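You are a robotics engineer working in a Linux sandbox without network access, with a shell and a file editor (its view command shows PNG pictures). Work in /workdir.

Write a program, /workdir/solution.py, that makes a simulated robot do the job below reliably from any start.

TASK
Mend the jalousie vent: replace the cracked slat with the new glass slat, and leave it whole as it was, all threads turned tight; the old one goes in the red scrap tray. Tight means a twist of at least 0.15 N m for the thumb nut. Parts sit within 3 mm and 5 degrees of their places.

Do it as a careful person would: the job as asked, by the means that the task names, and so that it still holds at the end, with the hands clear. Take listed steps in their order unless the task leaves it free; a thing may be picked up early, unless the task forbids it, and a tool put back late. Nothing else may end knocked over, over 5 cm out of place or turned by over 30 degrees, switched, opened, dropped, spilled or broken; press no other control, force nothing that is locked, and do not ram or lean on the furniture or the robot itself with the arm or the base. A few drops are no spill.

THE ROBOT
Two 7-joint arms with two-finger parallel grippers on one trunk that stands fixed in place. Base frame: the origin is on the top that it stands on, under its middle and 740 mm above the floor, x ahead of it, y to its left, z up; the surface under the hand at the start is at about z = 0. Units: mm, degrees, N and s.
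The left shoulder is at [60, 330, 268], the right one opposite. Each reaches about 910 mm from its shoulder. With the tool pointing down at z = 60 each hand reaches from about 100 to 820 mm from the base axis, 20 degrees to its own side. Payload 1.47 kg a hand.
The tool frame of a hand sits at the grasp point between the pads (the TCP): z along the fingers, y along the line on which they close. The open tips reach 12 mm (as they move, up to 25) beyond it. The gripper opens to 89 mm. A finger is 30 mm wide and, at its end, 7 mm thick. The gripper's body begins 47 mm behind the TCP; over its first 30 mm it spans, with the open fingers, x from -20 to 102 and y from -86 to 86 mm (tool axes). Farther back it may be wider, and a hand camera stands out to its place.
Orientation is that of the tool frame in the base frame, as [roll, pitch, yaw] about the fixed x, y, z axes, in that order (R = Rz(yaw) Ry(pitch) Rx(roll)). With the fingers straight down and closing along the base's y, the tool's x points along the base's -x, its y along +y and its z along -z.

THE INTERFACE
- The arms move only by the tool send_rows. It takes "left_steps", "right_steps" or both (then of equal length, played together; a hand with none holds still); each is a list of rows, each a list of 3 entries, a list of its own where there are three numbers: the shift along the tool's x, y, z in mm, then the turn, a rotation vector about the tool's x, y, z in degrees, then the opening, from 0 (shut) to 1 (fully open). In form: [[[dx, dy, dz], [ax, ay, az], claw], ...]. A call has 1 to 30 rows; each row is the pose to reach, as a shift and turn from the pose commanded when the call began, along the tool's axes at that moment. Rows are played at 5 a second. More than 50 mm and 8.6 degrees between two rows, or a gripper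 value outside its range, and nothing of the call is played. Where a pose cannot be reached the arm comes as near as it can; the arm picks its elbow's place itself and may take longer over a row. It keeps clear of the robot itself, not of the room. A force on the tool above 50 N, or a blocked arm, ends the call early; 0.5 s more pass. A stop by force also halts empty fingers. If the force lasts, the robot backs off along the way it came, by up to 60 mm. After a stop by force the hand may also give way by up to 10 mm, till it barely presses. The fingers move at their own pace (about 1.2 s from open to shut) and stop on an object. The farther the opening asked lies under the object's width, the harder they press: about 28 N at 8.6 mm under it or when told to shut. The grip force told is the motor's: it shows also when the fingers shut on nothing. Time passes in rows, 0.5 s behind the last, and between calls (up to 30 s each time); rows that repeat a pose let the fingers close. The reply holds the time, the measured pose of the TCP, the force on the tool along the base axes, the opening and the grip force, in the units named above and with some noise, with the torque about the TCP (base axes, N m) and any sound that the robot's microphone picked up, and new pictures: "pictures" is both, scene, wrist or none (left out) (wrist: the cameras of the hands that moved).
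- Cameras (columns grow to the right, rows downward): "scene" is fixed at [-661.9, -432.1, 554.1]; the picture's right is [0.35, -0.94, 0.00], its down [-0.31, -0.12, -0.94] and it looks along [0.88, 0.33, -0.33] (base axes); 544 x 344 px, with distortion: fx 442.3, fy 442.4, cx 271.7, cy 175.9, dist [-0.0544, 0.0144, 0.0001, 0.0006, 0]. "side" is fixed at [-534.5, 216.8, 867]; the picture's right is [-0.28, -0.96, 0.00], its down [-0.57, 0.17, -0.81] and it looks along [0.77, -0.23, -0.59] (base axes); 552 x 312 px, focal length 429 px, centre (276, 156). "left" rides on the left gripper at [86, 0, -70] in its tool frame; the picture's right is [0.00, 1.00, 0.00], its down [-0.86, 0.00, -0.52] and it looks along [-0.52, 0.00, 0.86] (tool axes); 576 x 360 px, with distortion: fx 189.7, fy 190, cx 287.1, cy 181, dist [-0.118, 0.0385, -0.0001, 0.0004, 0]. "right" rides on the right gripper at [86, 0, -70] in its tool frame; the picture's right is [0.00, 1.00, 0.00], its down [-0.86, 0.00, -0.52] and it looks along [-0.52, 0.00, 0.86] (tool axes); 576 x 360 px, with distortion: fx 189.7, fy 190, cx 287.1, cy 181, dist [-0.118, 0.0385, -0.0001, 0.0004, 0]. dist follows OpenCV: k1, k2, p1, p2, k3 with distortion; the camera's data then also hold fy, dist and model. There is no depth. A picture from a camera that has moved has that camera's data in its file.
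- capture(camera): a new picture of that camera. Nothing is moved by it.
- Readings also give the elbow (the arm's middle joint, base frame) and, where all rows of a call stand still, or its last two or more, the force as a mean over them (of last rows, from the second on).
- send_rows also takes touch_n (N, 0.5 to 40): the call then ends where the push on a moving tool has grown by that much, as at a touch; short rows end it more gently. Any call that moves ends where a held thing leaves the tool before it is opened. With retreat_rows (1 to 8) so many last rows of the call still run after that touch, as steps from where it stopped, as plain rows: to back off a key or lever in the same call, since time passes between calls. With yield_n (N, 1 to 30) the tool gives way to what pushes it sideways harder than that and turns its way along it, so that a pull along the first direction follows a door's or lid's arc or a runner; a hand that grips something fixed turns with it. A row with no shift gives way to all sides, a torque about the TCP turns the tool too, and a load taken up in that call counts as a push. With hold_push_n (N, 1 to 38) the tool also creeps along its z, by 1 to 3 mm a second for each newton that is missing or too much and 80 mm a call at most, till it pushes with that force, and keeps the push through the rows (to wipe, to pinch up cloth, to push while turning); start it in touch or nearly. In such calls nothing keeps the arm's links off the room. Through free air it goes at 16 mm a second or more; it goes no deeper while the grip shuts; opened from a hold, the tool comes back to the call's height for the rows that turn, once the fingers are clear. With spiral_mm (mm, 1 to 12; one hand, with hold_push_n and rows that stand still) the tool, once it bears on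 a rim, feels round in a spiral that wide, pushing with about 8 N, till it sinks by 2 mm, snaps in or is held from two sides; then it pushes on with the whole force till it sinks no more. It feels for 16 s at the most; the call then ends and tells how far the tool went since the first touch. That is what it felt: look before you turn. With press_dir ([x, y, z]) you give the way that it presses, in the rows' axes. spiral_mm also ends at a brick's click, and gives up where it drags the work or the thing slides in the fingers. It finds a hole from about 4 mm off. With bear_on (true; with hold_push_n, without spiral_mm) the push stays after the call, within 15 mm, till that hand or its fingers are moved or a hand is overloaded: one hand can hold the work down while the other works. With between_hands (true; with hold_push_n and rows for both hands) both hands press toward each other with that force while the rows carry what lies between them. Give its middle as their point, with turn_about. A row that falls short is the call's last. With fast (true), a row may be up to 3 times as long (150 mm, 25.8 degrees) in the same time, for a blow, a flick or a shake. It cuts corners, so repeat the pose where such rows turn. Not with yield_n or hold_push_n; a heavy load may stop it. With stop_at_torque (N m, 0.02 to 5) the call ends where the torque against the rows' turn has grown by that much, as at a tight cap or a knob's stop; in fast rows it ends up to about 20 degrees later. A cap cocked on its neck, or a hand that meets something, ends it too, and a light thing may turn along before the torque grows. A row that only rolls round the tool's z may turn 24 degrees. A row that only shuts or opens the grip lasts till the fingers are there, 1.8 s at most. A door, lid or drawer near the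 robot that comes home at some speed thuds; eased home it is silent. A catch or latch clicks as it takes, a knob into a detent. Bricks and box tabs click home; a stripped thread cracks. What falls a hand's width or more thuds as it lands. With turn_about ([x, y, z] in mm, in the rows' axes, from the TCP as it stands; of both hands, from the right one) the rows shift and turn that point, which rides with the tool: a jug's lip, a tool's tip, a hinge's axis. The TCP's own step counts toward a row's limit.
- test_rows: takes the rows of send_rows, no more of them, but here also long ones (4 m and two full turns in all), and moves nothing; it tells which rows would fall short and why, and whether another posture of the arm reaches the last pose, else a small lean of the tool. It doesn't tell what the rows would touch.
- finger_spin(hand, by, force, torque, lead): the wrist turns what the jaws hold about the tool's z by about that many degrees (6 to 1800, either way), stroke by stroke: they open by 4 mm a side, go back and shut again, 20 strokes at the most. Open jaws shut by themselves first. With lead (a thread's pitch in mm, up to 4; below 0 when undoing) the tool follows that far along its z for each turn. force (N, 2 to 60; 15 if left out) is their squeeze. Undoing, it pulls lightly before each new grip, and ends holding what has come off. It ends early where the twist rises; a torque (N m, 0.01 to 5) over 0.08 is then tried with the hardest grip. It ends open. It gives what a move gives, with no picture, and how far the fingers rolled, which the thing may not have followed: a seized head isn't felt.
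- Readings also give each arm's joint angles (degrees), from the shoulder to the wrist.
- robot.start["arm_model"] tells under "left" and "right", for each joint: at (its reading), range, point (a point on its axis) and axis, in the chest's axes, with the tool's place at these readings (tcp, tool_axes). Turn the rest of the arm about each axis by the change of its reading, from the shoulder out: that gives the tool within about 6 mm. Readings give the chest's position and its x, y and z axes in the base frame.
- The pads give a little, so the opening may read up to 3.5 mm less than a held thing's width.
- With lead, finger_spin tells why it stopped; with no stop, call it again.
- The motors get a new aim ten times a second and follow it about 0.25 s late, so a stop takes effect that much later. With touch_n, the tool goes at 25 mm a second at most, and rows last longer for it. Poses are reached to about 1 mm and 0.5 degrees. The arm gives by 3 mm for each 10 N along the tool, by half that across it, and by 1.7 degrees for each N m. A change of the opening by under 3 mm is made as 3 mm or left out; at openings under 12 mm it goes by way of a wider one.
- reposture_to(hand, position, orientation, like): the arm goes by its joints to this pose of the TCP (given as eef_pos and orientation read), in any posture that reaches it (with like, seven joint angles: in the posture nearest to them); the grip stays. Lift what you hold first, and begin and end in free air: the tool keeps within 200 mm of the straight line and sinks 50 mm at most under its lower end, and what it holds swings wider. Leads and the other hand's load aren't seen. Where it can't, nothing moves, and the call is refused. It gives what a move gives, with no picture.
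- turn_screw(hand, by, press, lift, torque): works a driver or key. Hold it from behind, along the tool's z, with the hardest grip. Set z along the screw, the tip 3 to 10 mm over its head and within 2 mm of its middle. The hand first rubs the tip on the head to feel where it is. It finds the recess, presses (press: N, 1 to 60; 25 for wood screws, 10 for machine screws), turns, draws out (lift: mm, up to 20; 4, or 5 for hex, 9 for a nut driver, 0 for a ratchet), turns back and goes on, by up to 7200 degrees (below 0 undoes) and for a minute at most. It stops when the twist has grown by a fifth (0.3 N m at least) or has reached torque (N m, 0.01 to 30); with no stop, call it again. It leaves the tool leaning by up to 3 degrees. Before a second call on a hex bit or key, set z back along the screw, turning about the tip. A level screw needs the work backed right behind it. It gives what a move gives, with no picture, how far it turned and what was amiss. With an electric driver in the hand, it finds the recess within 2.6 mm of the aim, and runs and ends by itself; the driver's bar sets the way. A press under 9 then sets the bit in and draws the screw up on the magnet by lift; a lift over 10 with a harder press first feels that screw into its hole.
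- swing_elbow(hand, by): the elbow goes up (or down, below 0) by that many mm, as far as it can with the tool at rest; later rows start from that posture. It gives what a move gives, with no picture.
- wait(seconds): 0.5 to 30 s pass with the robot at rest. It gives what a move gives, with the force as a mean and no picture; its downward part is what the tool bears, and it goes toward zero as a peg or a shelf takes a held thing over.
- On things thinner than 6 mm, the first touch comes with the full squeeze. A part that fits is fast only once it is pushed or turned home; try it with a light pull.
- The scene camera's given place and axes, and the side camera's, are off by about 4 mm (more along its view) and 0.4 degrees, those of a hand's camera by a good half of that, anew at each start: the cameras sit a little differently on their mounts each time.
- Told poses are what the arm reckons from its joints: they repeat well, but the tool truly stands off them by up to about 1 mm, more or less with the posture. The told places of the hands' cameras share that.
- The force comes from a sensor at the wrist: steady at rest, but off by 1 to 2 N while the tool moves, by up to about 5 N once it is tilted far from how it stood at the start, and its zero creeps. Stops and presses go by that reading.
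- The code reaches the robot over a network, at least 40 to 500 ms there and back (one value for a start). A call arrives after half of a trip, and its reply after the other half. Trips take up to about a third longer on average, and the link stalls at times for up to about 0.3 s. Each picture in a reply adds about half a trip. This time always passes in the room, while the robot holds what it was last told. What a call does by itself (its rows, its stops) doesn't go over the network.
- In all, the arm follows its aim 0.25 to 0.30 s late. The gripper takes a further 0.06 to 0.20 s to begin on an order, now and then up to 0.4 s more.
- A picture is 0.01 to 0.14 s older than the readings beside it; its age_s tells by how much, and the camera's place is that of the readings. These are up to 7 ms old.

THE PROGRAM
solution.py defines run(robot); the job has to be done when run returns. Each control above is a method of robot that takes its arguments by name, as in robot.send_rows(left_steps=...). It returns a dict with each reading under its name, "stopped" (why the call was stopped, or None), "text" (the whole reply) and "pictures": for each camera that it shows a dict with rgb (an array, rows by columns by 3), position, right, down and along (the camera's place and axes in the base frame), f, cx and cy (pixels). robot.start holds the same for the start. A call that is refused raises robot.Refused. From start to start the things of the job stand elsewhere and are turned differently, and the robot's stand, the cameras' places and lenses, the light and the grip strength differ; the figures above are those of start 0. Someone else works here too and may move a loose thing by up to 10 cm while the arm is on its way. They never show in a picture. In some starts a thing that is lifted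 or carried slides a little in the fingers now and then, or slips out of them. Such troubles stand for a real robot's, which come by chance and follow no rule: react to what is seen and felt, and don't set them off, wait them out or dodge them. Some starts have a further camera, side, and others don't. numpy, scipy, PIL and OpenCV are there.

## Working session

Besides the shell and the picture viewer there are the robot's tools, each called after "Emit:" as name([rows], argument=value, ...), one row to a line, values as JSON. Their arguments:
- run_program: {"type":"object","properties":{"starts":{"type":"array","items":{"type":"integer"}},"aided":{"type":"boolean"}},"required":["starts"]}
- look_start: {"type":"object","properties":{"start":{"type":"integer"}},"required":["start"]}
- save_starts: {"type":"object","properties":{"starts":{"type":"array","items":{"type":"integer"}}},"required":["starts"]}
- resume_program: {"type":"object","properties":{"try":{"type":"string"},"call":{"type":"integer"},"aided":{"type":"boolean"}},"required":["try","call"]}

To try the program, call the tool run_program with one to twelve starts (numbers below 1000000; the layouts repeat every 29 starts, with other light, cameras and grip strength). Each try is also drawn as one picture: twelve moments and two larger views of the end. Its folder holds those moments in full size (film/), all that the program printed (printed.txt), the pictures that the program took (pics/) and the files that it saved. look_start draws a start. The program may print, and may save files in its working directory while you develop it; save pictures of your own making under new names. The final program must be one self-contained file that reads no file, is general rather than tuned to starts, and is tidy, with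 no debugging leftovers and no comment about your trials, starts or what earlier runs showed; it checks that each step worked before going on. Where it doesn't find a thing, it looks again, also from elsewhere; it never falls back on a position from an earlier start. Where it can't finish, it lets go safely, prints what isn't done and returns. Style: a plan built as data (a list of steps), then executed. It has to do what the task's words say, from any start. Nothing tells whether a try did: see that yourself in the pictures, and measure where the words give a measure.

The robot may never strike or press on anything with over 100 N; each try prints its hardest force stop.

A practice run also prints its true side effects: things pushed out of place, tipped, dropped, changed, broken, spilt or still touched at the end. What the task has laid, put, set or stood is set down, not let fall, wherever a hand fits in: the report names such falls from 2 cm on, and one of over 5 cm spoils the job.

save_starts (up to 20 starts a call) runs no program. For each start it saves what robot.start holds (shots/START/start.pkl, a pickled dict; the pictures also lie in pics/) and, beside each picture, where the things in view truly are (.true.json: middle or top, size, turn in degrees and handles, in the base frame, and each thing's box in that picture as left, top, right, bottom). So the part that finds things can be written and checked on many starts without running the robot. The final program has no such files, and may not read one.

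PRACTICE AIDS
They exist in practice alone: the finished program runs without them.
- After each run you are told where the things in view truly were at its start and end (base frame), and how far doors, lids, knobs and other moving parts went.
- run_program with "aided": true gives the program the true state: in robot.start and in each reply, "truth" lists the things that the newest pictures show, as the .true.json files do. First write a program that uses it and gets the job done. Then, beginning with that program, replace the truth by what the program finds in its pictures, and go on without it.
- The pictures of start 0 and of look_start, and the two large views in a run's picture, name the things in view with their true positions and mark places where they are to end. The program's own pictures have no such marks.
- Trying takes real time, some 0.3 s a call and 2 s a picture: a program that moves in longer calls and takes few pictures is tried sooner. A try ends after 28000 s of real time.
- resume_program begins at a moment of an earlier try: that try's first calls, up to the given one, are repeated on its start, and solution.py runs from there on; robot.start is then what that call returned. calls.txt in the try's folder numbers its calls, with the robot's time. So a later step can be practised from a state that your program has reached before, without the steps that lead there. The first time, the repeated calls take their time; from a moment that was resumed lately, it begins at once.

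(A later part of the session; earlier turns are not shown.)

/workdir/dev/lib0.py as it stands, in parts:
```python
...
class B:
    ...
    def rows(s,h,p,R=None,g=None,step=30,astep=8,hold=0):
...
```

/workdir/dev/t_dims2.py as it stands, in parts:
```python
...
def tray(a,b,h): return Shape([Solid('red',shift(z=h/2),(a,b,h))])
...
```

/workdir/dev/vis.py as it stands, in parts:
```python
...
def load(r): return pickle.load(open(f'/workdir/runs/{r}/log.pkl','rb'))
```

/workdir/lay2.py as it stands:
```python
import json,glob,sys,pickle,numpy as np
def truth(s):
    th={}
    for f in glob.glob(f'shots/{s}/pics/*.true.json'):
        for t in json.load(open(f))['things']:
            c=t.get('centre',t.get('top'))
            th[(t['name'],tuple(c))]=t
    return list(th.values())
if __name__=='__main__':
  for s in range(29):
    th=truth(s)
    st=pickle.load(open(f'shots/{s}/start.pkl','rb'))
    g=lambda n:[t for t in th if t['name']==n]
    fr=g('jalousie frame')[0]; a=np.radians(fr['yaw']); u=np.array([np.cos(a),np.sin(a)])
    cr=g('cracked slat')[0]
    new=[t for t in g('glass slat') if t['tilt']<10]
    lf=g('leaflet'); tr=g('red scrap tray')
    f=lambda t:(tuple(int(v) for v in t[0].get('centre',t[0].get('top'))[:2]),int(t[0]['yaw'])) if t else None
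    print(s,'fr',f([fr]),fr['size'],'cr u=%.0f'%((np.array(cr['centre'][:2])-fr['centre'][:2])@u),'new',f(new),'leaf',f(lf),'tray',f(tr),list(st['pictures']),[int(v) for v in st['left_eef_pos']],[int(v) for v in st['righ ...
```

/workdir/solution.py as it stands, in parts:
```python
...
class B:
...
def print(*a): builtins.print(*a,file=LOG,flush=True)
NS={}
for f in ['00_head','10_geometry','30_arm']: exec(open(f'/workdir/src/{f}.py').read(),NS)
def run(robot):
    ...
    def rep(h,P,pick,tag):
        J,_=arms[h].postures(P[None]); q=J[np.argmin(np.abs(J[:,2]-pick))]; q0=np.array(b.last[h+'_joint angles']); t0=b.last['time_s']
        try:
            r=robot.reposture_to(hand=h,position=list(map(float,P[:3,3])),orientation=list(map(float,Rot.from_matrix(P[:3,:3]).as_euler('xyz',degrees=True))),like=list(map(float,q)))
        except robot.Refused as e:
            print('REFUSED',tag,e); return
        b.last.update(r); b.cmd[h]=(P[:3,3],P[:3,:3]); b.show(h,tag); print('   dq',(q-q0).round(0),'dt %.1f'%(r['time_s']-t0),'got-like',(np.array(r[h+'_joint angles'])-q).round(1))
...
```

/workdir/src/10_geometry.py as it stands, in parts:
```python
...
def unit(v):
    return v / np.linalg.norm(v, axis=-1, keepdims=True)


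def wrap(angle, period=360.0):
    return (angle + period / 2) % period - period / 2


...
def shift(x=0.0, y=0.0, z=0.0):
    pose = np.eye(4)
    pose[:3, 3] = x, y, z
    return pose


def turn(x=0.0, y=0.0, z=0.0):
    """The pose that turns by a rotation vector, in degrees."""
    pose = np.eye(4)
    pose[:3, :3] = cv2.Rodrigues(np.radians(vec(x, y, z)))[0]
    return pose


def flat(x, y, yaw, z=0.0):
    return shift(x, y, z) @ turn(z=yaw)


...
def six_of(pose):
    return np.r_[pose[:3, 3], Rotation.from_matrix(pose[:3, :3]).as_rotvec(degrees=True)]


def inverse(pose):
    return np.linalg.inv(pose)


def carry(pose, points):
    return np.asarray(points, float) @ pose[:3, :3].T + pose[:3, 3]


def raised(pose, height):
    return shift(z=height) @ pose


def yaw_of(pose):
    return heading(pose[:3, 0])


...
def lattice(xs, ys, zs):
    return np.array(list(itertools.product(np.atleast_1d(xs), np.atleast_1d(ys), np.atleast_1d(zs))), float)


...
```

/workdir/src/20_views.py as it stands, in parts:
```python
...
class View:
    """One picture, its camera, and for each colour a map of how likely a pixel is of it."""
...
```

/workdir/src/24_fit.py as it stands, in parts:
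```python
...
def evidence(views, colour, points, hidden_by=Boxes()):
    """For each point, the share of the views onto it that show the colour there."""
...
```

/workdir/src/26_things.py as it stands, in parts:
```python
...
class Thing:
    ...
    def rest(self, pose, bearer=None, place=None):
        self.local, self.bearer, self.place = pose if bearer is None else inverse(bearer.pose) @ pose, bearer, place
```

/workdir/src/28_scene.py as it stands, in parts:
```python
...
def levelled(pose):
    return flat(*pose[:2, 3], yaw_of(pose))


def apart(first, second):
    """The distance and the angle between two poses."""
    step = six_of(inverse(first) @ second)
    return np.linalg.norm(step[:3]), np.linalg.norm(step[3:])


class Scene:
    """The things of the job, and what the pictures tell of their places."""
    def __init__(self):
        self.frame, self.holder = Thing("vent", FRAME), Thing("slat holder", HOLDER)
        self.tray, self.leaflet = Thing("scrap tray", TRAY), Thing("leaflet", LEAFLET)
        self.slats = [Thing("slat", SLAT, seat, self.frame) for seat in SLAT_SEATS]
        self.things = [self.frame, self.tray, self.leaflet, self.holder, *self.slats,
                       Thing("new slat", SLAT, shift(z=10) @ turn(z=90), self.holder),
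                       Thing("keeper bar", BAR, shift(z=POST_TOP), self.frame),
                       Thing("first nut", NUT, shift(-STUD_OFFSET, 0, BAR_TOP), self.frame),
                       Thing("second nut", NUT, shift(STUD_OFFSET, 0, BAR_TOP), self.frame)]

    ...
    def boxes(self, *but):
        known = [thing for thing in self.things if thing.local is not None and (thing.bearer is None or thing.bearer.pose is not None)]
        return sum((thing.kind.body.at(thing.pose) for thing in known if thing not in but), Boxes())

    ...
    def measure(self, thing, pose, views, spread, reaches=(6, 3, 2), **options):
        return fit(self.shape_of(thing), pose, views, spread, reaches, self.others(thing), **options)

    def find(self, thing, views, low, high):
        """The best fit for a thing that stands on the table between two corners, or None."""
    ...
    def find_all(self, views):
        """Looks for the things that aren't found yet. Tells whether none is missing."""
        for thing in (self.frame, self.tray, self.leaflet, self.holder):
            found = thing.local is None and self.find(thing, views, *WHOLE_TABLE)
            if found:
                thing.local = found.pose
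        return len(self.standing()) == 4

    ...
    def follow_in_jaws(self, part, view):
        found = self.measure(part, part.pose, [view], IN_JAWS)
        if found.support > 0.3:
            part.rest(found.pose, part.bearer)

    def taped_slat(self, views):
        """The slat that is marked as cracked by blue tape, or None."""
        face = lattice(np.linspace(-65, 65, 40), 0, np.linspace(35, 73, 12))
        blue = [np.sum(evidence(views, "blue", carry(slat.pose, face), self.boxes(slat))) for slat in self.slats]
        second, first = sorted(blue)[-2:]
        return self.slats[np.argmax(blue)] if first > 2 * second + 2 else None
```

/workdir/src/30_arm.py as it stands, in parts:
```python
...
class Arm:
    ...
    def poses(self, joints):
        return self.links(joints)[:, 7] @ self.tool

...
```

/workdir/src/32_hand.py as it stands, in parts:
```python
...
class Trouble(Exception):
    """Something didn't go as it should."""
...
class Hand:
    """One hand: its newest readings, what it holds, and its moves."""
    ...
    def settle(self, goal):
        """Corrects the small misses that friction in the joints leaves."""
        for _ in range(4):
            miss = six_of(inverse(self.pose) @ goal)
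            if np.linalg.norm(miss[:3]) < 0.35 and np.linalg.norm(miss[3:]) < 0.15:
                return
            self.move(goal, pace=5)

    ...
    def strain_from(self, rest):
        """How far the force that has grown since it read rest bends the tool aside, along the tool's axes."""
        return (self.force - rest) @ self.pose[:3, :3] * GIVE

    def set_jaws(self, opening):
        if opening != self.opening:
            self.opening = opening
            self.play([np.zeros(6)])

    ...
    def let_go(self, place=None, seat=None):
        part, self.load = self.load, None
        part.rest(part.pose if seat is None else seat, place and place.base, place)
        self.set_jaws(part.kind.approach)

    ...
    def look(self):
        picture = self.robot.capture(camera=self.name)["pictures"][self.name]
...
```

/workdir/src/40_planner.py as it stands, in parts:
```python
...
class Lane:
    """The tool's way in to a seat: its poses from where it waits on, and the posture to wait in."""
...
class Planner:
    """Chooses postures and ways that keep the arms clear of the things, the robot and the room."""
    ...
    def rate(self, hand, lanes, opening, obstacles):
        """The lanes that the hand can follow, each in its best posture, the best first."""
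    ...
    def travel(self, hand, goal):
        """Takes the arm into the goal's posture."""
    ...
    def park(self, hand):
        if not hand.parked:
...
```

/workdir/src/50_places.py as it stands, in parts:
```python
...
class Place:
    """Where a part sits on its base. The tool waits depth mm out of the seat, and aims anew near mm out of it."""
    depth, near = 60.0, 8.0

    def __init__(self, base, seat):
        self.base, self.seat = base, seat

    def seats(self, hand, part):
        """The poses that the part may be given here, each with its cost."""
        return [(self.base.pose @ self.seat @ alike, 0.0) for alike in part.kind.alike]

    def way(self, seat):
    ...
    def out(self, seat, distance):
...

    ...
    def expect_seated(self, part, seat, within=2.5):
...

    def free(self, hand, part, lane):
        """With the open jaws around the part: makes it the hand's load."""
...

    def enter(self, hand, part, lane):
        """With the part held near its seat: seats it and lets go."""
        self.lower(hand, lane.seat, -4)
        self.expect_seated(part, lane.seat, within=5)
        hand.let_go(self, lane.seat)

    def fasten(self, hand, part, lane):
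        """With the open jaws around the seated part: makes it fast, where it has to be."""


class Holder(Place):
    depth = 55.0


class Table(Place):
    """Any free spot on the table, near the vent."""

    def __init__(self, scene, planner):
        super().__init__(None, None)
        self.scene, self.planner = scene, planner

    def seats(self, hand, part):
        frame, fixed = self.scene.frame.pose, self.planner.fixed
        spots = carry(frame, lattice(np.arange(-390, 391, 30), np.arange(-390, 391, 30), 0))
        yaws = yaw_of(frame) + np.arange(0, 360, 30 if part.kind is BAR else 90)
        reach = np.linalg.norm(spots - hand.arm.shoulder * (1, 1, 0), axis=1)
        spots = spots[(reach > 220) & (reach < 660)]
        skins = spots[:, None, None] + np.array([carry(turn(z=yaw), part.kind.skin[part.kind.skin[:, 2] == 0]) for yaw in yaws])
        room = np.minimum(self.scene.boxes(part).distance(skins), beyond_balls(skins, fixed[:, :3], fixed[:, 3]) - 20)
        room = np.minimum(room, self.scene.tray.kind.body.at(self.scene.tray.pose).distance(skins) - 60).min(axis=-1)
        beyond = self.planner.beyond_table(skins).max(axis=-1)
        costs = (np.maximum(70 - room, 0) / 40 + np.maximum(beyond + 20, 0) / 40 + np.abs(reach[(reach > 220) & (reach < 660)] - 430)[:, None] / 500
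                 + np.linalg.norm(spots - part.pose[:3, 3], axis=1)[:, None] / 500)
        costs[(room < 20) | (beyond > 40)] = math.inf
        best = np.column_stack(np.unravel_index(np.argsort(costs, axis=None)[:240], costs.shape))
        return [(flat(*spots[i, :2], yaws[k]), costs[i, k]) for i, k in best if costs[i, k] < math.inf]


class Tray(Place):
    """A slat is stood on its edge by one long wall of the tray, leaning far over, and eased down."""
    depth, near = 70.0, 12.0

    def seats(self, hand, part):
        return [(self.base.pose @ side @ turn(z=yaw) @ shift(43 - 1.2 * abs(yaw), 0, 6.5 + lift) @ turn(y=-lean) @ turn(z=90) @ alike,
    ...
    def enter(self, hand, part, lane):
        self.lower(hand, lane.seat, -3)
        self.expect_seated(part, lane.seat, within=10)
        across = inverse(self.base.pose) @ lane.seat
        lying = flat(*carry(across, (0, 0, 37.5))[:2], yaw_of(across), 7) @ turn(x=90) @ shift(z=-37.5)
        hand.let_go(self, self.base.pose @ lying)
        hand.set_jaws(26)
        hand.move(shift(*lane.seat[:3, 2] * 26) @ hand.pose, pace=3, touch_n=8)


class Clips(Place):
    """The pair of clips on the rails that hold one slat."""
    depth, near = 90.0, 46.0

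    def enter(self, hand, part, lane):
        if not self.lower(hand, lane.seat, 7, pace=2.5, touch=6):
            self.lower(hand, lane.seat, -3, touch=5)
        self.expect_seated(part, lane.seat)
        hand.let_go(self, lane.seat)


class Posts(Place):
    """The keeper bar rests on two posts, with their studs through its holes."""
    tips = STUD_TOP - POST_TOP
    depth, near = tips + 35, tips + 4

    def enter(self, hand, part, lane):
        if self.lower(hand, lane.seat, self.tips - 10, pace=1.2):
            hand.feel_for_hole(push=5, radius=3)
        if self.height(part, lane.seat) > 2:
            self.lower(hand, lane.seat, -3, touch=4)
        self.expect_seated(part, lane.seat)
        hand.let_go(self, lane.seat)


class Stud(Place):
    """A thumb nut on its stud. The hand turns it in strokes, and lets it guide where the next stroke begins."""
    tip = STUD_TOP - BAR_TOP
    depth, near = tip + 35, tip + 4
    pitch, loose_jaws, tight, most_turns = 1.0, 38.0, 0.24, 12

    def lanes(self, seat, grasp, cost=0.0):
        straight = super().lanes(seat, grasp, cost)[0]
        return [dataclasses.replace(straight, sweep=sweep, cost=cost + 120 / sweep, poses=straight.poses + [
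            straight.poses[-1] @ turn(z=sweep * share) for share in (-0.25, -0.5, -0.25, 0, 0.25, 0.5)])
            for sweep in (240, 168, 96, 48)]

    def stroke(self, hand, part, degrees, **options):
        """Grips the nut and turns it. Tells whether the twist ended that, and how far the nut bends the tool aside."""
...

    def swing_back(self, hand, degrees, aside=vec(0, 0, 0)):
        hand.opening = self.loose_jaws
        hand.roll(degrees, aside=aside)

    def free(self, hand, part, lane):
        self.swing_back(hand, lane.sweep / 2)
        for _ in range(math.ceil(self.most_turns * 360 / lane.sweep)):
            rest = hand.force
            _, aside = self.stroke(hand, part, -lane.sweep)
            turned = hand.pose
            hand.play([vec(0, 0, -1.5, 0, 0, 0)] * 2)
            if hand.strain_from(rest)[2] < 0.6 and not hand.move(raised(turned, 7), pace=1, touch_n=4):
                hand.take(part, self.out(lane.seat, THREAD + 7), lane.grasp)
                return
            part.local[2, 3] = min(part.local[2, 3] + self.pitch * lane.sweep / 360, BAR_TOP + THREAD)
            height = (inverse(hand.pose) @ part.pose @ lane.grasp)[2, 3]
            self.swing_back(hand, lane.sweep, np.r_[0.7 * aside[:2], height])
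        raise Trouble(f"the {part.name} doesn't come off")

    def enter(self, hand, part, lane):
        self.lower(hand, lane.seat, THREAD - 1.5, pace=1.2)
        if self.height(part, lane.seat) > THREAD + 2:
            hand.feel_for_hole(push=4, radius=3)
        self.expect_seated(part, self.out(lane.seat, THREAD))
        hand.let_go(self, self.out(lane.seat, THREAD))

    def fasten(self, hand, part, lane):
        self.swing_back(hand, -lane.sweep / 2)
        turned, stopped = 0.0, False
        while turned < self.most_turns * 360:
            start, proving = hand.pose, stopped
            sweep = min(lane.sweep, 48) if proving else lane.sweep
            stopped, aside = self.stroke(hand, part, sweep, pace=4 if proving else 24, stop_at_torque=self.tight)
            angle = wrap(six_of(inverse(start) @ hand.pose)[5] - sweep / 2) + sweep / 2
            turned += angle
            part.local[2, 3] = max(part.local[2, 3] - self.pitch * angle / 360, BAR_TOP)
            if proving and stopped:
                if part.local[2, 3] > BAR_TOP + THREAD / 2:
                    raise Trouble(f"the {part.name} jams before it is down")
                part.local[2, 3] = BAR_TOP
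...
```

```bash
cd /workdir; python3 - <<'E'
p='/workdir/src/50_places.py'; s=open(p).read()
s=s.replace('''    def __init__(self, base, seat):
        self.base, self.seat = base, seat
''','''    def __init__(self, scene, base=None, seat=None):
        self.scene, self.base, self.seat = scene, base, seat
''')
s=s.replace('''
    def fasten(self, hand, part, lane):
        """With the open jaws around the seated part: makes it fast, where it has to be."""
''','')
s=s.replace('''        super().__init__(None, None)
        self.scene, self.planner = scene, planner
''','''        super().__init__(scene)
        self.planner = planner
''')
s=s.replace('''        hand.let_go(self, self.out(lane.seat, THREAD))

    def fasten(self, hand, part, lane):
        self.swing_back(hand, -lane.sweep / 2)
        turned, stopped = 0.0, False
        while turned < self.most_turns * 360:
            start, proving = hand.pose, stopped
            sweep = min(lane.sweep, 48) if proving else lane.sweep
            stopped, aside = self.stroke(hand, part, sweep, pace=4 if proving else 24, stop_at_torque=self.tight)
            angle = wrap(six_of(inverse(start) @ hand.pose)[5] - sweep / 2) + sweep / 2
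            turned += angle
''','''        hand.let_go(self, self.out(lane.seat, THREAD))
        self.scene.follow(self.base, hand.look())
        hand.settle(part.pose @ part.kind.grasps[0])
        self.tighten(hand, part, lane.sweep)

    def tighten(self, hand, part, sweep):
        """Turns till the twist stops a stroke, and proves that by a slow one that is stopped as well."""
        self.swing_back(hand, -sweep / 2)
        stopped = False
        for _ in range(math.ceil(self.most_turns * 360 / sweep)):
            start, proving = hand.pose, stopped
            degrees = min(sweep, 48) if proving else sweep
            stopped, aside = self.stroke(hand, part, degrees, pace=4 if proving else 24, stop_at_torque=self.tight)
            angle = wrap(six_of(inverse(start) @ hand.pose)[5] - degrees / 2) + degrees / 2
''')
s=s.replace('''            height = (inverse(hand.pose) @ part.pose @ lane.grasp)[2, 3]
            self.swing_back(hand, -angle, np.r_[0.7 * aside[:2], height])
''','''            self.swing_back(hand, part, -angle, aside)
''')
s=s.replace('''            height = (inverse(hand.pose) @ part.pose @ lane.grasp)[2, 3]
            self.swing_back(hand, lane.sweep, np.r_[0.7 * aside[:2], height])
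''','''            self.swing_back(hand, part, lane.sweep, np.r_[aside[:2], hand.strain_from(rest)[2]])
''')
s=s.replace('''    def swing_back(self, hand, degrees, aside=vec(0, 0, 0)):
        hand.opening = self.loose_jaws
        hand.roll(degrees, aside=aside)
''','''    def swing_back(self, hand, part, degrees, aside=vec(0, 0, 0)):
        hand.opening = self.loose_jaws
        lower = (inverse(hand.pose) @ part.pose @ part.kind.grasps[0])[2, 3]
        hand.roll(degrees, aside=aside * (0.7, 0.7, 1) + lower * UP)
''')
s=s.replace("self.swing_back(hand, lane.sweep / 2)","self.swing_back(hand, part, lane.sweep / 2)").replace("self.swing_back(hand, -sweep / 2)","self.swing_back(hand, part, -sweep / 2)")
open(p,'w').write(s)
E
cat > src/60_worker.py <<'E'


# ---------------------------------------------------------------- doing the job

SAFE_HEIGHT = 380.0
ATTEMPTS = 7


class Worker:
    """Moves parts from place to place, and puts right what goes amiss on the way."""

    def __init__(self, robot):
        self.robot, self.scene = robot, Scene()
        self.hands = {name: Hand(robot, name) for name in HANDS}
        self.hand = None
        self.planner = Planner(self.scene, self.hands)
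        self.places = {"table": Table(self.scene, self.planner), "scrap tray": Tray(self.scene, self.scene.tray)}
        for name, kind in (("first nut", Stud), ("second nut", Stud), ("keeper bar", Posts), ("new slat", Holder)):
            self.note_home(self.scene[name], kind)

    def note_home(self, part, kind):
        part.place = self.places[f"{part.name}'s seat"] = kind(self.scene, part.bearer, part.local.copy())

    # Looking around

    def park_both(self):
        try:
            self.planner.park(self.hands["left"])
        except Trouble:
            self.planner.park(self.hands["right"])
        for hand in self.hands.values():
            self.planner.park(hand)

    def overviews(self):
        """Gives ever more views of the table: from the parked hands and the room, then from further ahead."""
        self.park_both()
        views = [View(self.robot.capture(camera=name)["pictures"][name])
                 for name in self.robot.start["pictures"] if name not in HANDS]
        views += [hand.look() for hand in self.hands.values()]
        yield views
        for hand in self.hands.values():
            hand.move(flat(500, 170 * hand.arm.side, -20 * hand.arm.side, 420) @ DOWN @ turn(y=30))
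            views.append(hand.look())
            self.planner.park(hand)
        yield views

    def survey(self):
        for hand in self.hands.values():
            hand.move(raised(hand.pose, max(SAFE_HEIGHT - hand.pose[2, 3], 0)))
        if not any(self.scene.find_all(views) for views in self.overviews()):
            missing = [thing.name for thing in self.scene.things if thing.local is None]
            if missing != ["leaflet"]:
                raise Trouble(f"the {' and the '.join(missing)} can't be found")

    def find_again(self, thing):
        for views in self.overviews():
            found = self.scene.find(thing, views, *WHOLE_TABLE)
            if found:
                thing.local = found.pose
                return
        raise Trouble(f"the {thing.name} can't be found")

    def inspect_vent(self, hand):
        """Looks at the vent from three sides, which also shows how the camera sits on the hand."""
        frame = self.scene.frame
        inward = unit((hand.arm.shoulder - frame.pose[:3, 3]) * (1, 1, 0))
        seats = [(flat(*(frame.pose[:3, 3] + inward * back)[:2], yaw, height), (back + height) / 200)
                 for back in (0, 60, 120, 200) for height in (200, 260, 340) for yaw in range(0, 360, 30)]
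        lanes = self.planner.rate(hand, [Lane(seat, DOWN, [seat @ DOWN @ turn(z=roll) for roll in (0, -36, -72, 0, 36, 72)], cost)
                                         for seat, cost in seats], hand.opening, self.scene.boxes())
        if not lanes:
            raise Trouble(f"the {hand.name} hand can't get over the vent")
        self.planner.travel(hand, lanes[0].joints)
        views = []
        for roll in (-72, 144, -72):
            hand.roll(roll)
            views.append(hand.look())
        self.follow(frame, views[-1], far=True)
        found = self.scene.measure(frame, levelled(frame.pose), views, ON_TABLE, (10, 6, 3, 2, 2), with_mount=True)
        if found.support < 0.3:
            raise Trouble("the vent doesn't look as it should")
        frame.local, hand.mount = found.pose, found.mount
        for view in views:
            view.pose = view.told @ hand.mount
        return views

    def identify_cracked_slat(self):
        nearest = sorted(self.hands.values(), key=lambda hand: np.linalg.norm(hand.arm.shoulder - self.scene.frame.pose[:3, 3]))
        for hand in nearest:
            self.change_to(hand)
            slat = self.scene.taped_slat(self.inspect_vent(hand))
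            if slat:
                slat.name = "cracked slat"
                self.note_home(slat, Clips)
                return
        raise Trouble("no slat is seen to be cracked")

    def follow(self, thing, view, far=False):
        if not self.scene.follow(thing, view, far):
            self.get_clear()
            self.find_again(thing)
            raise Trouble(f"the {thing.name} wasn't where it had been seen")

    # Moving a part

    def change_to(self, hand):
        self.planner.park(self.hands[OTHER[hand.name]])
        self.hand = hand

    def lanes(self, hand, part, place, seats, grasps):
        lanes = [lane for seat, cost in seats for grasp in grasps for lane in place.lanes(seat, grasp, cost)]
        return self.planner.rate(hand, lanes, part.kind.approach, self.scene.boxes(part))

    def best_pick(self, part, target):
        """The hand and the lane with which the part is best taken, so that the same grasp also puts it in its place."""
        options = []
        for hand in self.hands.values():
            picks = self.lanes(hand, part, part.place, [(part.pose @ alike, 0.0) for alike in part.kind.alike], part.kind.grasps)
            grasps = [grasp for grasp in part.kind.grasps if any(pick.grasp is grasp for pick in picks)]
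            puts = self.lanes(hand, part, target, target.seats(hand, part), grasps)
            for pick in picks:
                put = next((put for put in puts if put.grasp is pick.grasp), None)
                if put:
                    awkward = np.abs(six_of(pick.grasp @ DOWN)[[0, 4]]).sum() / 100
                    options.append((pick.cost + put.cost + awkward + 0.5 * (hand is not self.hand), len(options), hand, pick))
        if not options:
            raise Trouble(f"neither hand can take the {part.name} to its place")
        return min(options)[2:]

    def aim(self, anchor, lane, far=False):
        """Looks, and moves the lane's seat along with the thing that it lies on."""
        view = self.hand.look()
        if anchor:
            before, seat = anchor.pose, lane.seat
            self.follow(anchor, view, far)
            lane.seat = anchor.pose @ inverse(before) @ seat
            if np.any(np.greater(apart(seat, lane.seat), (20, 12) if far else (6, 4))):
                raise Trouble(f"the {anchor.name} has moved")
        if self.hand.load:
            self.scene.follow_in_jaws(self.hand.load, view)
            lane.grasp = inverse(self.hand.load.local)

    def close_in(self, place, anchor, lane, distance):
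        """Takes the tool down the lane by sight, to that distance from the seat."""
        hand = self.hand
        self.planner.travel(hand, lane.joints)
        self.aim(anchor, lane, far=True)
        hand.move(place.out(lane.seat, place.depth) @ lane.grasp)
        hand.way_out = place.way(lane.seat), hand.pose[:3, 3]
        if hand.move(place.out(lane.seat, distance) @ lane.grasp, pace=4, touch_n=6):
            raise Trouble("something is in the way")
        if anchor:
            self.aim(anchor, lane)
            hand.settle(place.out(lane.seat, distance) @ lane.grasp)

    def get_clear(self):
        """Backs out of the lane that the hand is in. A part that sticks there is left there."""
        hand = self.hand
        if hand is None or hand.way_out is None:
            return
        way, end = hand.way_out
        for _ in range(3):
            if not hand.move(shift(*way * ((end - hand.pose[:3, 3]) @ way)) @ hand.pose, pace=4, touch_n=9):
                hand.way_out = None
                return
        if hand.load:
            hand.let_go()
        else:
            hand.set_jaws(min(hand.opening + 6, FULL_OPENING))
        raise Trouble(f"the {hand.name} hand is caught")

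    def fetch(self, part, target):
        hand, lane = self.best_pick(part, target)
        self.change_to(hand)
        if hand.mount is None:
            self.inspect_vent(hand)
            return self.fetch(part, target)
        hand.set_jaws(part.kind.approach)
        self.close_in(part.place, part.bearer or part, lane, 5)
        if hand.move(lane.seat @ lane.grasp, pace=2, touch_n=5):
            hand.move(part.place.out(hand.pose, 1.5))
        try:
            part.place.free(hand, part, lane)
        except Trouble:
            hand.set_jaws(part.kind.approach)
            raise
        self.get_clear()

    def deliver(self, part, target):
        hand = self.hand
        lanes = self.lanes(hand, part, target, target.seats(hand, part), [inverse(part.local)])
        if not lanes:
            raise Trouble(f"the {hand.name} hand can't get the {part.name} to its place")
        self.close_in(target, target.base, lanes[0], target.near)
        target.enter(hand, part, lanes[0])
        self.get_clear()
        if not target.shows(part, hand.look()):
            part.rest(part.pose)
            raise Trouble(f"the {part.name} isn't seen in its place")

    def recover(self, part):
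        """Finds a part that has got away: in a seat that it may have fallen into, or else on the table."""
        def sightings(views, low, high):
            for place in self.places.values():
                found = place.sighting(part, views, low, high)
                if found:
                    yield found.support * found.agreeing ** 0.5, id(place), place, found.pose

        around = part.pose[:2, 3] - 200, part.pose[:2, 3] + 200
        for views, corners in itertools.chain([([self.hand.look()], around)], zip(self.overviews(), [WHOLE_TABLE] * 2)):
            seen = list(sightings(views, *corners))
            if seen:
                _, _, place, pose = max(seen)
                part.rest(pose, place.base, place)
                return
        raise Trouble(f"the {part.name} can't be found")

    def move_part(self, part, target):
        part, target = self.scene[part], self.places[target]
        if part.place is None and part.bearer is None:
            self.recover(part)
            if isinstance(part.place, Tray) and part.place is target:
                return
        if self.hand.load is not part:
            self.fetch(part, target)
        self.deliver(part, target)

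    def finish(self):
        """Sets down what a hand still holds, and takes both hands clear."""
        if self.hand and self.hand.load:
            self.deliver(self.hand.load, self.places["table"])
        self.park_both()

    def attempt(self, action, *arguments):
        """Does the action, again and again if it meets with trouble. Tells whether it got done."""
        for _ in range(ATTEMPTS):
            try:
                self.get_clear()
                action(self, *arguments)
                return True
            except (Trouble, self.robot.Refused) as trouble:
                print(f"  trouble: {trouble}")
        return False


PLAN = [
    ("find the vent, the new slat and the scrap tray", Worker.survey),
    ("find the cracked slat", Worker.identify_cracked_slat),
    ("undo the first thumb nut", Worker.move_part, "first nut", "table"),
    ("undo the second thumb nut", Worker.move_part, "second nut", "table"),
    ("take the keeper bar off", Worker.move_part, "keeper bar", "table"),
    ("lay the cracked slat in the scrap tray", Worker.move_part, "cracked slat", "scrap tray"),
    ("fit the new slat", Worker.move_part, "new slat", "cracked slat's seat"),
    ("put the keeper bar back", Worker.move_part, "keeper bar", "keeper bar's seat"),
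    ("tighten the first thumb nut", Worker.move_part, "first nut", "first nut's seat"),
    ("tighten the second thumb nut", Worker.move_part, "second nut", "second nut's seat"),
]


def run(robot):
    worker = Worker(robot)
    for number, (words, *step) in enumerate(PLAN):
        print(words)
        if not worker.attempt(*step):
            print("Not done: " + "; ".join(words for words, *_ in PLAN[number:]) + ".")
            break
    else:
        print("The vent is mended.")
    if not worker.attempt(Worker.finish):
        print("Not done: take the hands clear.")
E
python3 - <<'E'
p='/workdir/src/50_places.py'; s=open(p).read()
s=s.replace('''        self.lower(hand, lane.seat, -4)
        self.expect_seated(part, lane.seat, within=5)
        hand.let_go(self, lane.seat)

''','''        self.lower(hand, lane.seat, -4)
        self.expect_seated(part, lane.seat, within=5)
        hand.let_go(self, lane.seat)

    def shows(self, part, view):
        """Whether the view shows the part where it was put."""
        found = self.scene.measure(part, part.pose, [view], IN_SEAT)
        return found.support > 0.2 and np.all(np.less(apart(part.pose, found.pose), (5, 8)))

    def sighting(self, part, views, low, high):
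        """The fit of a lost part, if it is seen here."""
        taken = any(thing.place is self for thing in self.scene.things)
        if part.kind is not self.kind or taken:
            return None
        found = self.scene.measure(part, self.out(self.base.pose @ self.seat, self.loose), views, IN_SEAT, (10, 6, 3, 2))
        return found if found.support > 0.35 and found.agreeing > 15 else None

''')
s=s.replace("    depth, near = 60.0, 8.0\n","    kind, depth, near, loose = None, 60.0, 8.0, 0.0\n")
s=s.replace("class Holder(Place):\n    depth = 55.0",'class Holder(Place):\n    """The slot that the new slat stands in."""\n    kind, depth = SLAT, 55.0')
s=s.replace("    depth, near = 90.0, 46.0","    kind, depth, near = SLAT, 90.0, 46.0").replace("    depth, near = tips + 35, tips + 4","    kind, depth, near = BAR, tips + 35, tips + 4").replace("    depth, near = tip + 35, tip + 4","    kind, depth, near, loose = NUT, tip + 35, tip + 4, THREAD")
s=s.replace('''for i, k in best if costs[i, k] < math.inf]
''','''for i, k in best if costs[i, k] < math.inf]

    def shows(self, part, view):
        return self.scene.follow(part, view)

    def sighting(self, part, views, low, high):
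        return self.scene.find(part, views, low, high) if part.kind is not SLAT else None
''')
s=s.replace('''        hand.move(shift(*lane.seat[:3, 2] * 26) @ hand.pose, pace=3, touch_n=8)
''','''        hand.move(shift(*lane.seat[:3, 2] * 26) @ hand.pose, pace=3, touch_n=8)

    def holds_glass(self, views):
        floor = carry(self.base.pose, lattice(np.linspace(-45, 45, 10), np.linspace(-80, 80, 17), 10))
        glass, red = (evidence(views, colour, floor, self.scene.boxes()).sum() for colour in ("glass", "red"))
        return glass > 0.3 * (glass + red)

    def shows(self, part, view):
        return self.holds_glass([view])

    def sighting(self, part, views, low, high):
        lying = self.base.pose @ flat(0, 0, 90, 7) @ turn(x=90) @ shift(z=-37.5)
        if part.name == "cracked slat" and self.holds_glass(views):
            return self.scene.measure(part, lying, views, IN_SEAT)
        return None
''')
open(p,'w').write(s)
E
cat > build.sh <<'E'
#!/bin/bash
# build.sh [dev]
cd /workdir; cat src/*.py > dev/clean.py
if [ "$1" = dev ]; then cat dev/clean.py dev/wrap.py > solution.py; else cp dev/clean.py solution.py; fi
python3 -m py_compile solution.py; wc -l solution.py
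E
chmod +x build.sh; touch dev/wrap.py; ./build.sh dev
cat > dev/t_plan.py <<'E'
import sys,pickle,time,os
os.environ['OMP_NUM_THREADS']='1'; os.environ['OPENBLAS_NUM_THREADS']='1'
sys.path.insert(0,'/workdir'); os.chdir('/workdir')
from lay2 import truth
exec(open('/workdir/dev/clean.py').read())
np.set_printoptions(precision=0,suppress=True,linewidth=200)
class R:
    class Refused(Exception): pass
def world(s):
    r=R(); r.start=pickle.load(open(f'shots/{s}/start.pkl','rb')); w=Worker(r); t=truth(s)
    g=lambda n:[flat(*x.get('centre',x.get('top'))[:2],x['yaw']) for x in t if x['name']==n and (n!='glass slat' or x['tilt']<10)][0]
    sc=w.scene; sc.frame.local=g('jalousie frame'); sc.tray.local=g('red scrap tray'); sc.holder.local=g('glass slat'); sc.leaflet.local=g('leaflet') if s!=18 else None
    sc.slats[2].name='cracked slat'; w.note_home(sc.slats[2],Clips); return w
def setj(h,q): h.joints=q; h.pose=h.arm.poses(q[None])[0]
def one(s):
    w=world(s); out=[]; t0=time.process_time(); legs=[0]
    def repose(self,pose,joints): setj(self,joints); self.parked=False; legs[0]+=1
    def move(self,goal,**k): setj(self,self.arm.follow(self.joints[None],goal,12)[0][0]); self.parked=False
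    Hand.repose=repose; Hand.move=move
    words=''
    try:
        for h in w.hands.values():
            for k in range(8): h.move(raised(h.pose,max(380-h.pose[2,3],0)/(8-k)))
        w.park_both()
        for words,act,*a in PLAN[2:]:
            part,target=w.scene[a[0]],w.places[a[1]]
            hand,lane=w.best_pick(part,target); w.change_to(hand); hand.gap=part.kind.approach
            w.planner.travel(hand,lane.joints)
            part.rest(hand.pose@inverse(lane.grasp),hand); hand.load=part; hand.gap=part.kind.width
            if lane.sweep: hand.move(hand.pose@turn(z=-lane.sweep/4)); hand.move(hand.pose@turn(z=-lane.sweep/4))
            put=w.lanes(hand,part,target,target.seats(hand,part),[inverse(part.local)])[0]
            w.planner.travel(hand,put.joints)
            hand.load=None; part.rest(put.seat,target.base,target); hand.gap=part.kind.approach
            g=six_of(lane.grasp@DOWN); extra=''
            if part.kind is SLAT: extra='a%d'%g[4]
            if isinstance(target,Tray): extra+='b%d'%np.degrees(np.arccos(put.seat[2,2]))
            if lane.sweep or put.sweep: extra='s%d'%(lane.sweep or put.sweep) if (lane.sweep or put.sweep)!=240 else ''
            out.append('%s%.1f/%.1f%s'%(hand.name[0].upper(),lane.cost,put.cost,extra))
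        w.park_both()
    except (Trouble,IndexError) as e: out.append('FAIL '+words+': '+str(e))
    return '%2d %2.0fs %d '%(s,time.process_time()-t0,legs[0])+' '.join(out)
if __name__=='__main__':
    from multiprocessing import Pool
    for r in Pool(2).imap(one,[int(a) for a in sys.argv[1:]] or range(29)): print(r,flush=True)
E
timeout 550 python3 dev/t_plan.py 0 1 4 8 2>&1 | tail -20
```

```text
1361 solution.py
 0 22s 29 L0.5/0.5 L0.5/1.0 L0.0/1.1 L0.2/0.1a0b52 L0.0/0.0a20 L0.0/0.0 L0.0/0.5 L0.0/0.5
 1 20s 31 R0.5/0.4 R0.5/0.7 R0.0/1.9 L0.1/1.4a-40b45 R0.2/0.0a20 R0.0/0.0 R0.0/0.5 R0.1/0.5
 4 12s 11 L0.5/0.5 R0.5/0.9 R0.0/1.6 FAIL lay the cracked slat in the scrap tray: neither hand can take the cracked slat to its place
 8 18s 30 L0.5/1.1 L0.5/1.5 L0.0/4.6 R0.3/0.1a20b52 R0.3/0.0a40 L1.0/0.0 L0.0/0.5 L0.0/0.5
```

```bash
cd /workdir
cat > dev/wrap.py <<'E'


# ================= dev logging =================
import os, pickle, builtins, time, traceback
LOG = open('log.txt', 'w'); PICS = []; STATE = {'n': 0, 't': 0, 'truth': None}
def log(*a): builtins.print(*a, file=LOG, flush=True)
def print(*a):
    log('##', *a)
    if a and ('trouble' in a[0] or 'Not done' in a[0] or 'mended' in a[0]): builtins.print(str(a[0])[:110])
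def r1(v, n=1): return '[' + ' '.join(('%%.%df' % n) % x for x in np.ravel(v)) + ']'
def p6(P): return r1(np.r_[P[:3, 3], yaw_of(P)])
class Spy:
    def __init__(s, robot): s.r = robot; s.start = robot.start; s.Refused = robot.Refused; s.last = dict(robot.start)
    def __getattr__(s, name):
        f = getattr(s.r, name)
        def call(**k):
            STATE['n'] += 1
            try: rep = f(**k)
            except s.Refused as e:
                log('%d REFUSED %s %s' % (STATE['n'], name, e)); raise
            if name == 'capture':
                cam = k['camera']; STATE['truth'] = rep.get('truth')
                PICS.append(dict(tag=str(STATE['n']), cam=cam, pic=rep['pictures'][cam], read={a: b for a, b in s.last.items() if a not in ('pictures', 'truth', 'arm_model')}, truth=rep.get('truth')))
                return rep
            s.last = rep
            h = k.get('hand') or ('left' if 'left_steps' in k else 'right'); rows = k.get(h + '_steps')
            opt = {a: b for a, b in k.items() if a not in (h + '_steps', 'position', 'orientation', 'like', 'hand')}
            what = '%dx%s%s' % (len(rows), r1(rows[-1][0]), r1(rows[-1][1], 0) if np.abs(rows[-1][1]).max() > .5 else '') if rows else 'REPOSE dq%.0f' % np.abs(np.subtract(k['like'], rep[h + '_joint angles'])).max()
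            odd = [l[:150] for l in rep['text'].split('\n') if any(w in l for w in ('reach', 'leant', 'sound', 'heard', 'thud', 'crack', 'click', 'went since'))]
            log('%d t%d %s %s %s-> %s F%s Mz%.2f g%.1f %s %s' % (STATE['n'], rep['time_s'], h[0], what, opt or '', r1(rep[h + '_eef_pos']), r1(rep[h + '_wrist_force']), rep[h + '_moment'][2], rep[h + '_finger_gap'], 'STOP ' + rep['stopped'].split(': ', 1)[-1][:45] if rep['stopped'] else '', odd or ''))
            return rep
        return call
NAMES = {'vent': 'jalousie frame', 'scrap tray': 'red scrap tray', 'first nut': 'thumb nut', 'second nut': 'thumb nut', 'new slat': 'glass slat'}
def true_of(thing, pose):
    c = [t for t in STATE['truth'] or [] if t['name'] == NAMES.get(thing.name, thing.name)]
    if not c: return ''
    mid = carry(pose, (0, 0, {NUT: 8, BAR: 6, SLAT: 37.5}.get(thing.kind, 0)))
    t = min(c, key=lambda t: np.linalg.norm(np.subtract(t.get('centre', t.get('top')), mid)))
    return 'err%s tilt%s' % (r1(np.r_[mid - t.get('centre', t.get('top')), wrap(yaw_of(pose) - t['yaw'], 90)][[0, 1, 2, 3] if thing.kind.width else [0, 1, 3]]), t.get('tilt'))
_measure, _find, _taped = Scene.measure, Scene.find, Scene.taped_slat
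def measure(self, thing, pose, views, spread, *a, **k):
    f = _measure(self, thing, pose, views, spread, *a, **k)
    log('   fit@%s %s %s d%s s%.2f n%d %s %s' % (PICS[-1]['tag'], thing.name, 'jaws' if spread is IN_JAWS else 'seat' if spread is IN_SEAT else '', r1(six_of(inverse(pose) @ f.pose)), f.support, f.agreeing, true_of(thing, f.pose), 'mount' + r1(six_of(f.mount), 2) if k.get('with_mount') else ''))
    PICS[-1].setdefault('fits', []).append(dict(name=thing.name, start=pose, pose=f.pose, spread=spread, camera=views[-1].pose, things=[(t.name, t.local, getattr(t.bearer, 'name', None)) for t in self.things]))
    return f
def find(self, thing, views, low, high):
    f = _find(self, thing, views, low, high)
    log('   find@%s %s %s' % (PICS[-1]['tag'], thing.name, f and '%s s%.2f n%d %s' % (p6(f.pose), f.support, f.agreeing, true_of(thing, f.pose))))
    return f
def taped(self, views):
    face = lattice(np.linspace(-65, 65, 40), 0, np.linspace(35, 73, 12))
    log('   blue', r1([np.sum(evidence(views, "blue", carry(slat.pose, face), self.boxes(slat))) for slat in self.slats]))
    return _taped(self, views)
Scene.measure, Scene.find, Scene.taped_slat = measure, find, taped
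_run = run
def run(robot):
    try: _run(Spy(robot))
    except Exception:
        log(traceback.format_exc()); builtins.print('CRASH', traceback.format_exc()[-300:])
    finally:
        pickle.dump(PICS, open('log.pkl', 'wb')); log('cpu', time.process_time())
E
./build.sh dev; timeout 570 python3 dev/t_plan.py 2 3 5 6 7 9 10 11 12 13 14 15 16 17 19 20 21 22 23 24 25 26 27 28 2>&1 | tail -30
```

```text
1422 solution.py
 2 18s 32 R0.5/0.5 R0.5/0.8 R0.0/1.4 R0.0/0.1a20b52 R0.0/0.0a20 R0.0/0.0 R0.0/0.5 R0.0/0.5
 3 20s 33 R1.0/0.5 R1.6/0.4 L0.0/1.4 R0.0/0.1a20b52 R0.0/0.0a20 L0.1/0.0 R0.0/1.0 R0.0/1.6
 5 20s 32 L0.5/0.5 R0.9/0.8 R0.0/2.4 R0.1/0.1a20b52 R0.0/0.4a0 R0.5/0.0 L0.0/0.5 R0.0/0.9
 6 19s 37 L0.5/0.4 R0.5/1.1 L0.0/1.3 R0.2/0.0a0b52 R0.0/0.2a0 L0.0/0.0 L0.0/0.5 R0.0/0.5
 7 19s 32 R0.5/0.4 R0.9/1.0 R0.0/1.5 R0.6/0.2a-20b52 R0.0/0.5a20 R0.0/0.0 R0.0/0.5 R0.4/0.9
 9 20s 32 L0.5/1.0 R0.5/1.1 R0.0/1.7 R0.2/0.1a0b52 R0.0/0.0a20 R0.0/0.0 L0.0/0.5 R0.0/0.5
10  0s 1 FAIL : there is no clear way for the right arm
11  1s 2 FAIL undo the first thumb nut: neither hand can take the first nut to its place
12 20s 33 R0.6/0.5 R1.4/0.6 L0.0/1.7 R0.1/0.1a20b52 R0.0/0.1a20 L0.2/0.0 R0.0/0.6 R0.0/1.4
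13 15s 9 L0.5/0.5 L0.5/0.8 L0.0/1.1 FAIL lay the cracked slat in the scrap tray: neither hand can take the cracked slat to its place
14 20s 29 R0.5/0.4 R0.5/0.9 R0.0/1.2 R0.0/0.0a20b52 R0.0/0.0a20 R0.0/0.0 R0.0/0.5 R0.0/0.5
15  0s 1 FAIL : there is no clear way for the right arm
16 22s 27 L0.5/0.5 L0.5/0.6 L0.0/1.2 L0.0/0.2a-20b52 L0.0/0.0a0 L0.0/0.0 L0.0/0.5 L0.0/0.5
17 14s 15 L0.5/0.6 R0.5/0.6 R0.1/1.7 FAIL lay the cracked slat in the scrap tray: there is no clear way for the right arm
19 25s 38 R0.9/0.6 R0.5/0.4 R0.0/1.6 R0.3/0.0a0b52 L0.1/0.0a40 R0.1/0.0 R0.0/0.9 R0.0/0.5
20  1s 1 FAIL : there is no clear way for the right arm
21 20s 29 R0.5/0.4 L0.5/0.6 L0.0/0.7 L0.0/0.7a0b52 L0.0/0.2a0 L0.0/0.0 R0.0/0.5 L0.0/0.5
22 19s 34 L0.5/0.4 R0.5/0.6 R0.0/1.4 R0.0/0.1a20b52 R0.0/0.2a0 R0.0/0.0 L0.0/0.5 R0.0/0.5
23 19s 35 L0.5/0.5 R0.5/0.6 R0.1/1.9 R0.0/0.1a20b52 R0.0/0.2a0 R0.0/0.1 L0.0/0.5 R0.2/0.5
24 21s 29 L0.5/0.5 L0.5/0.5 L0.0/1.8 L0.0/0.1a20b52 L0.0/0.0a20 L0.1/0.0 L0.0/0.5 L0.0/0.5
25 19s 29 R0.5/0.5 R0.5/0.8 R0.0/1.6 R0.2/0.0a0b52 R0.0/0.3a20 R0.0/0.0 R0.0/0.5 R0.2/0.5
26 21s 30 L0.5/0.4 L0.5/0.9 L0.0/1.0 L0.0/2.9a0b58 L0.4/0.0a20 L0.0/0.0 L0.0/0.5 L0.0/0.5
27 20s 33 R0.5/0.4 R0.6/0.6 R0.0/0.9 R0.1/1.0a-20b52 R0.0/0.1a20 R0.0/0.0 R0.0/0.5 R0.0/0.6
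28 20s 30 R0.5/0.6 R0.6/0.6 R0.0/1.4 R0.3/0.0a0b52 R0.0/0.3a0 R0.0/0.0 R0.0/0.5 R0.1/0.6
```

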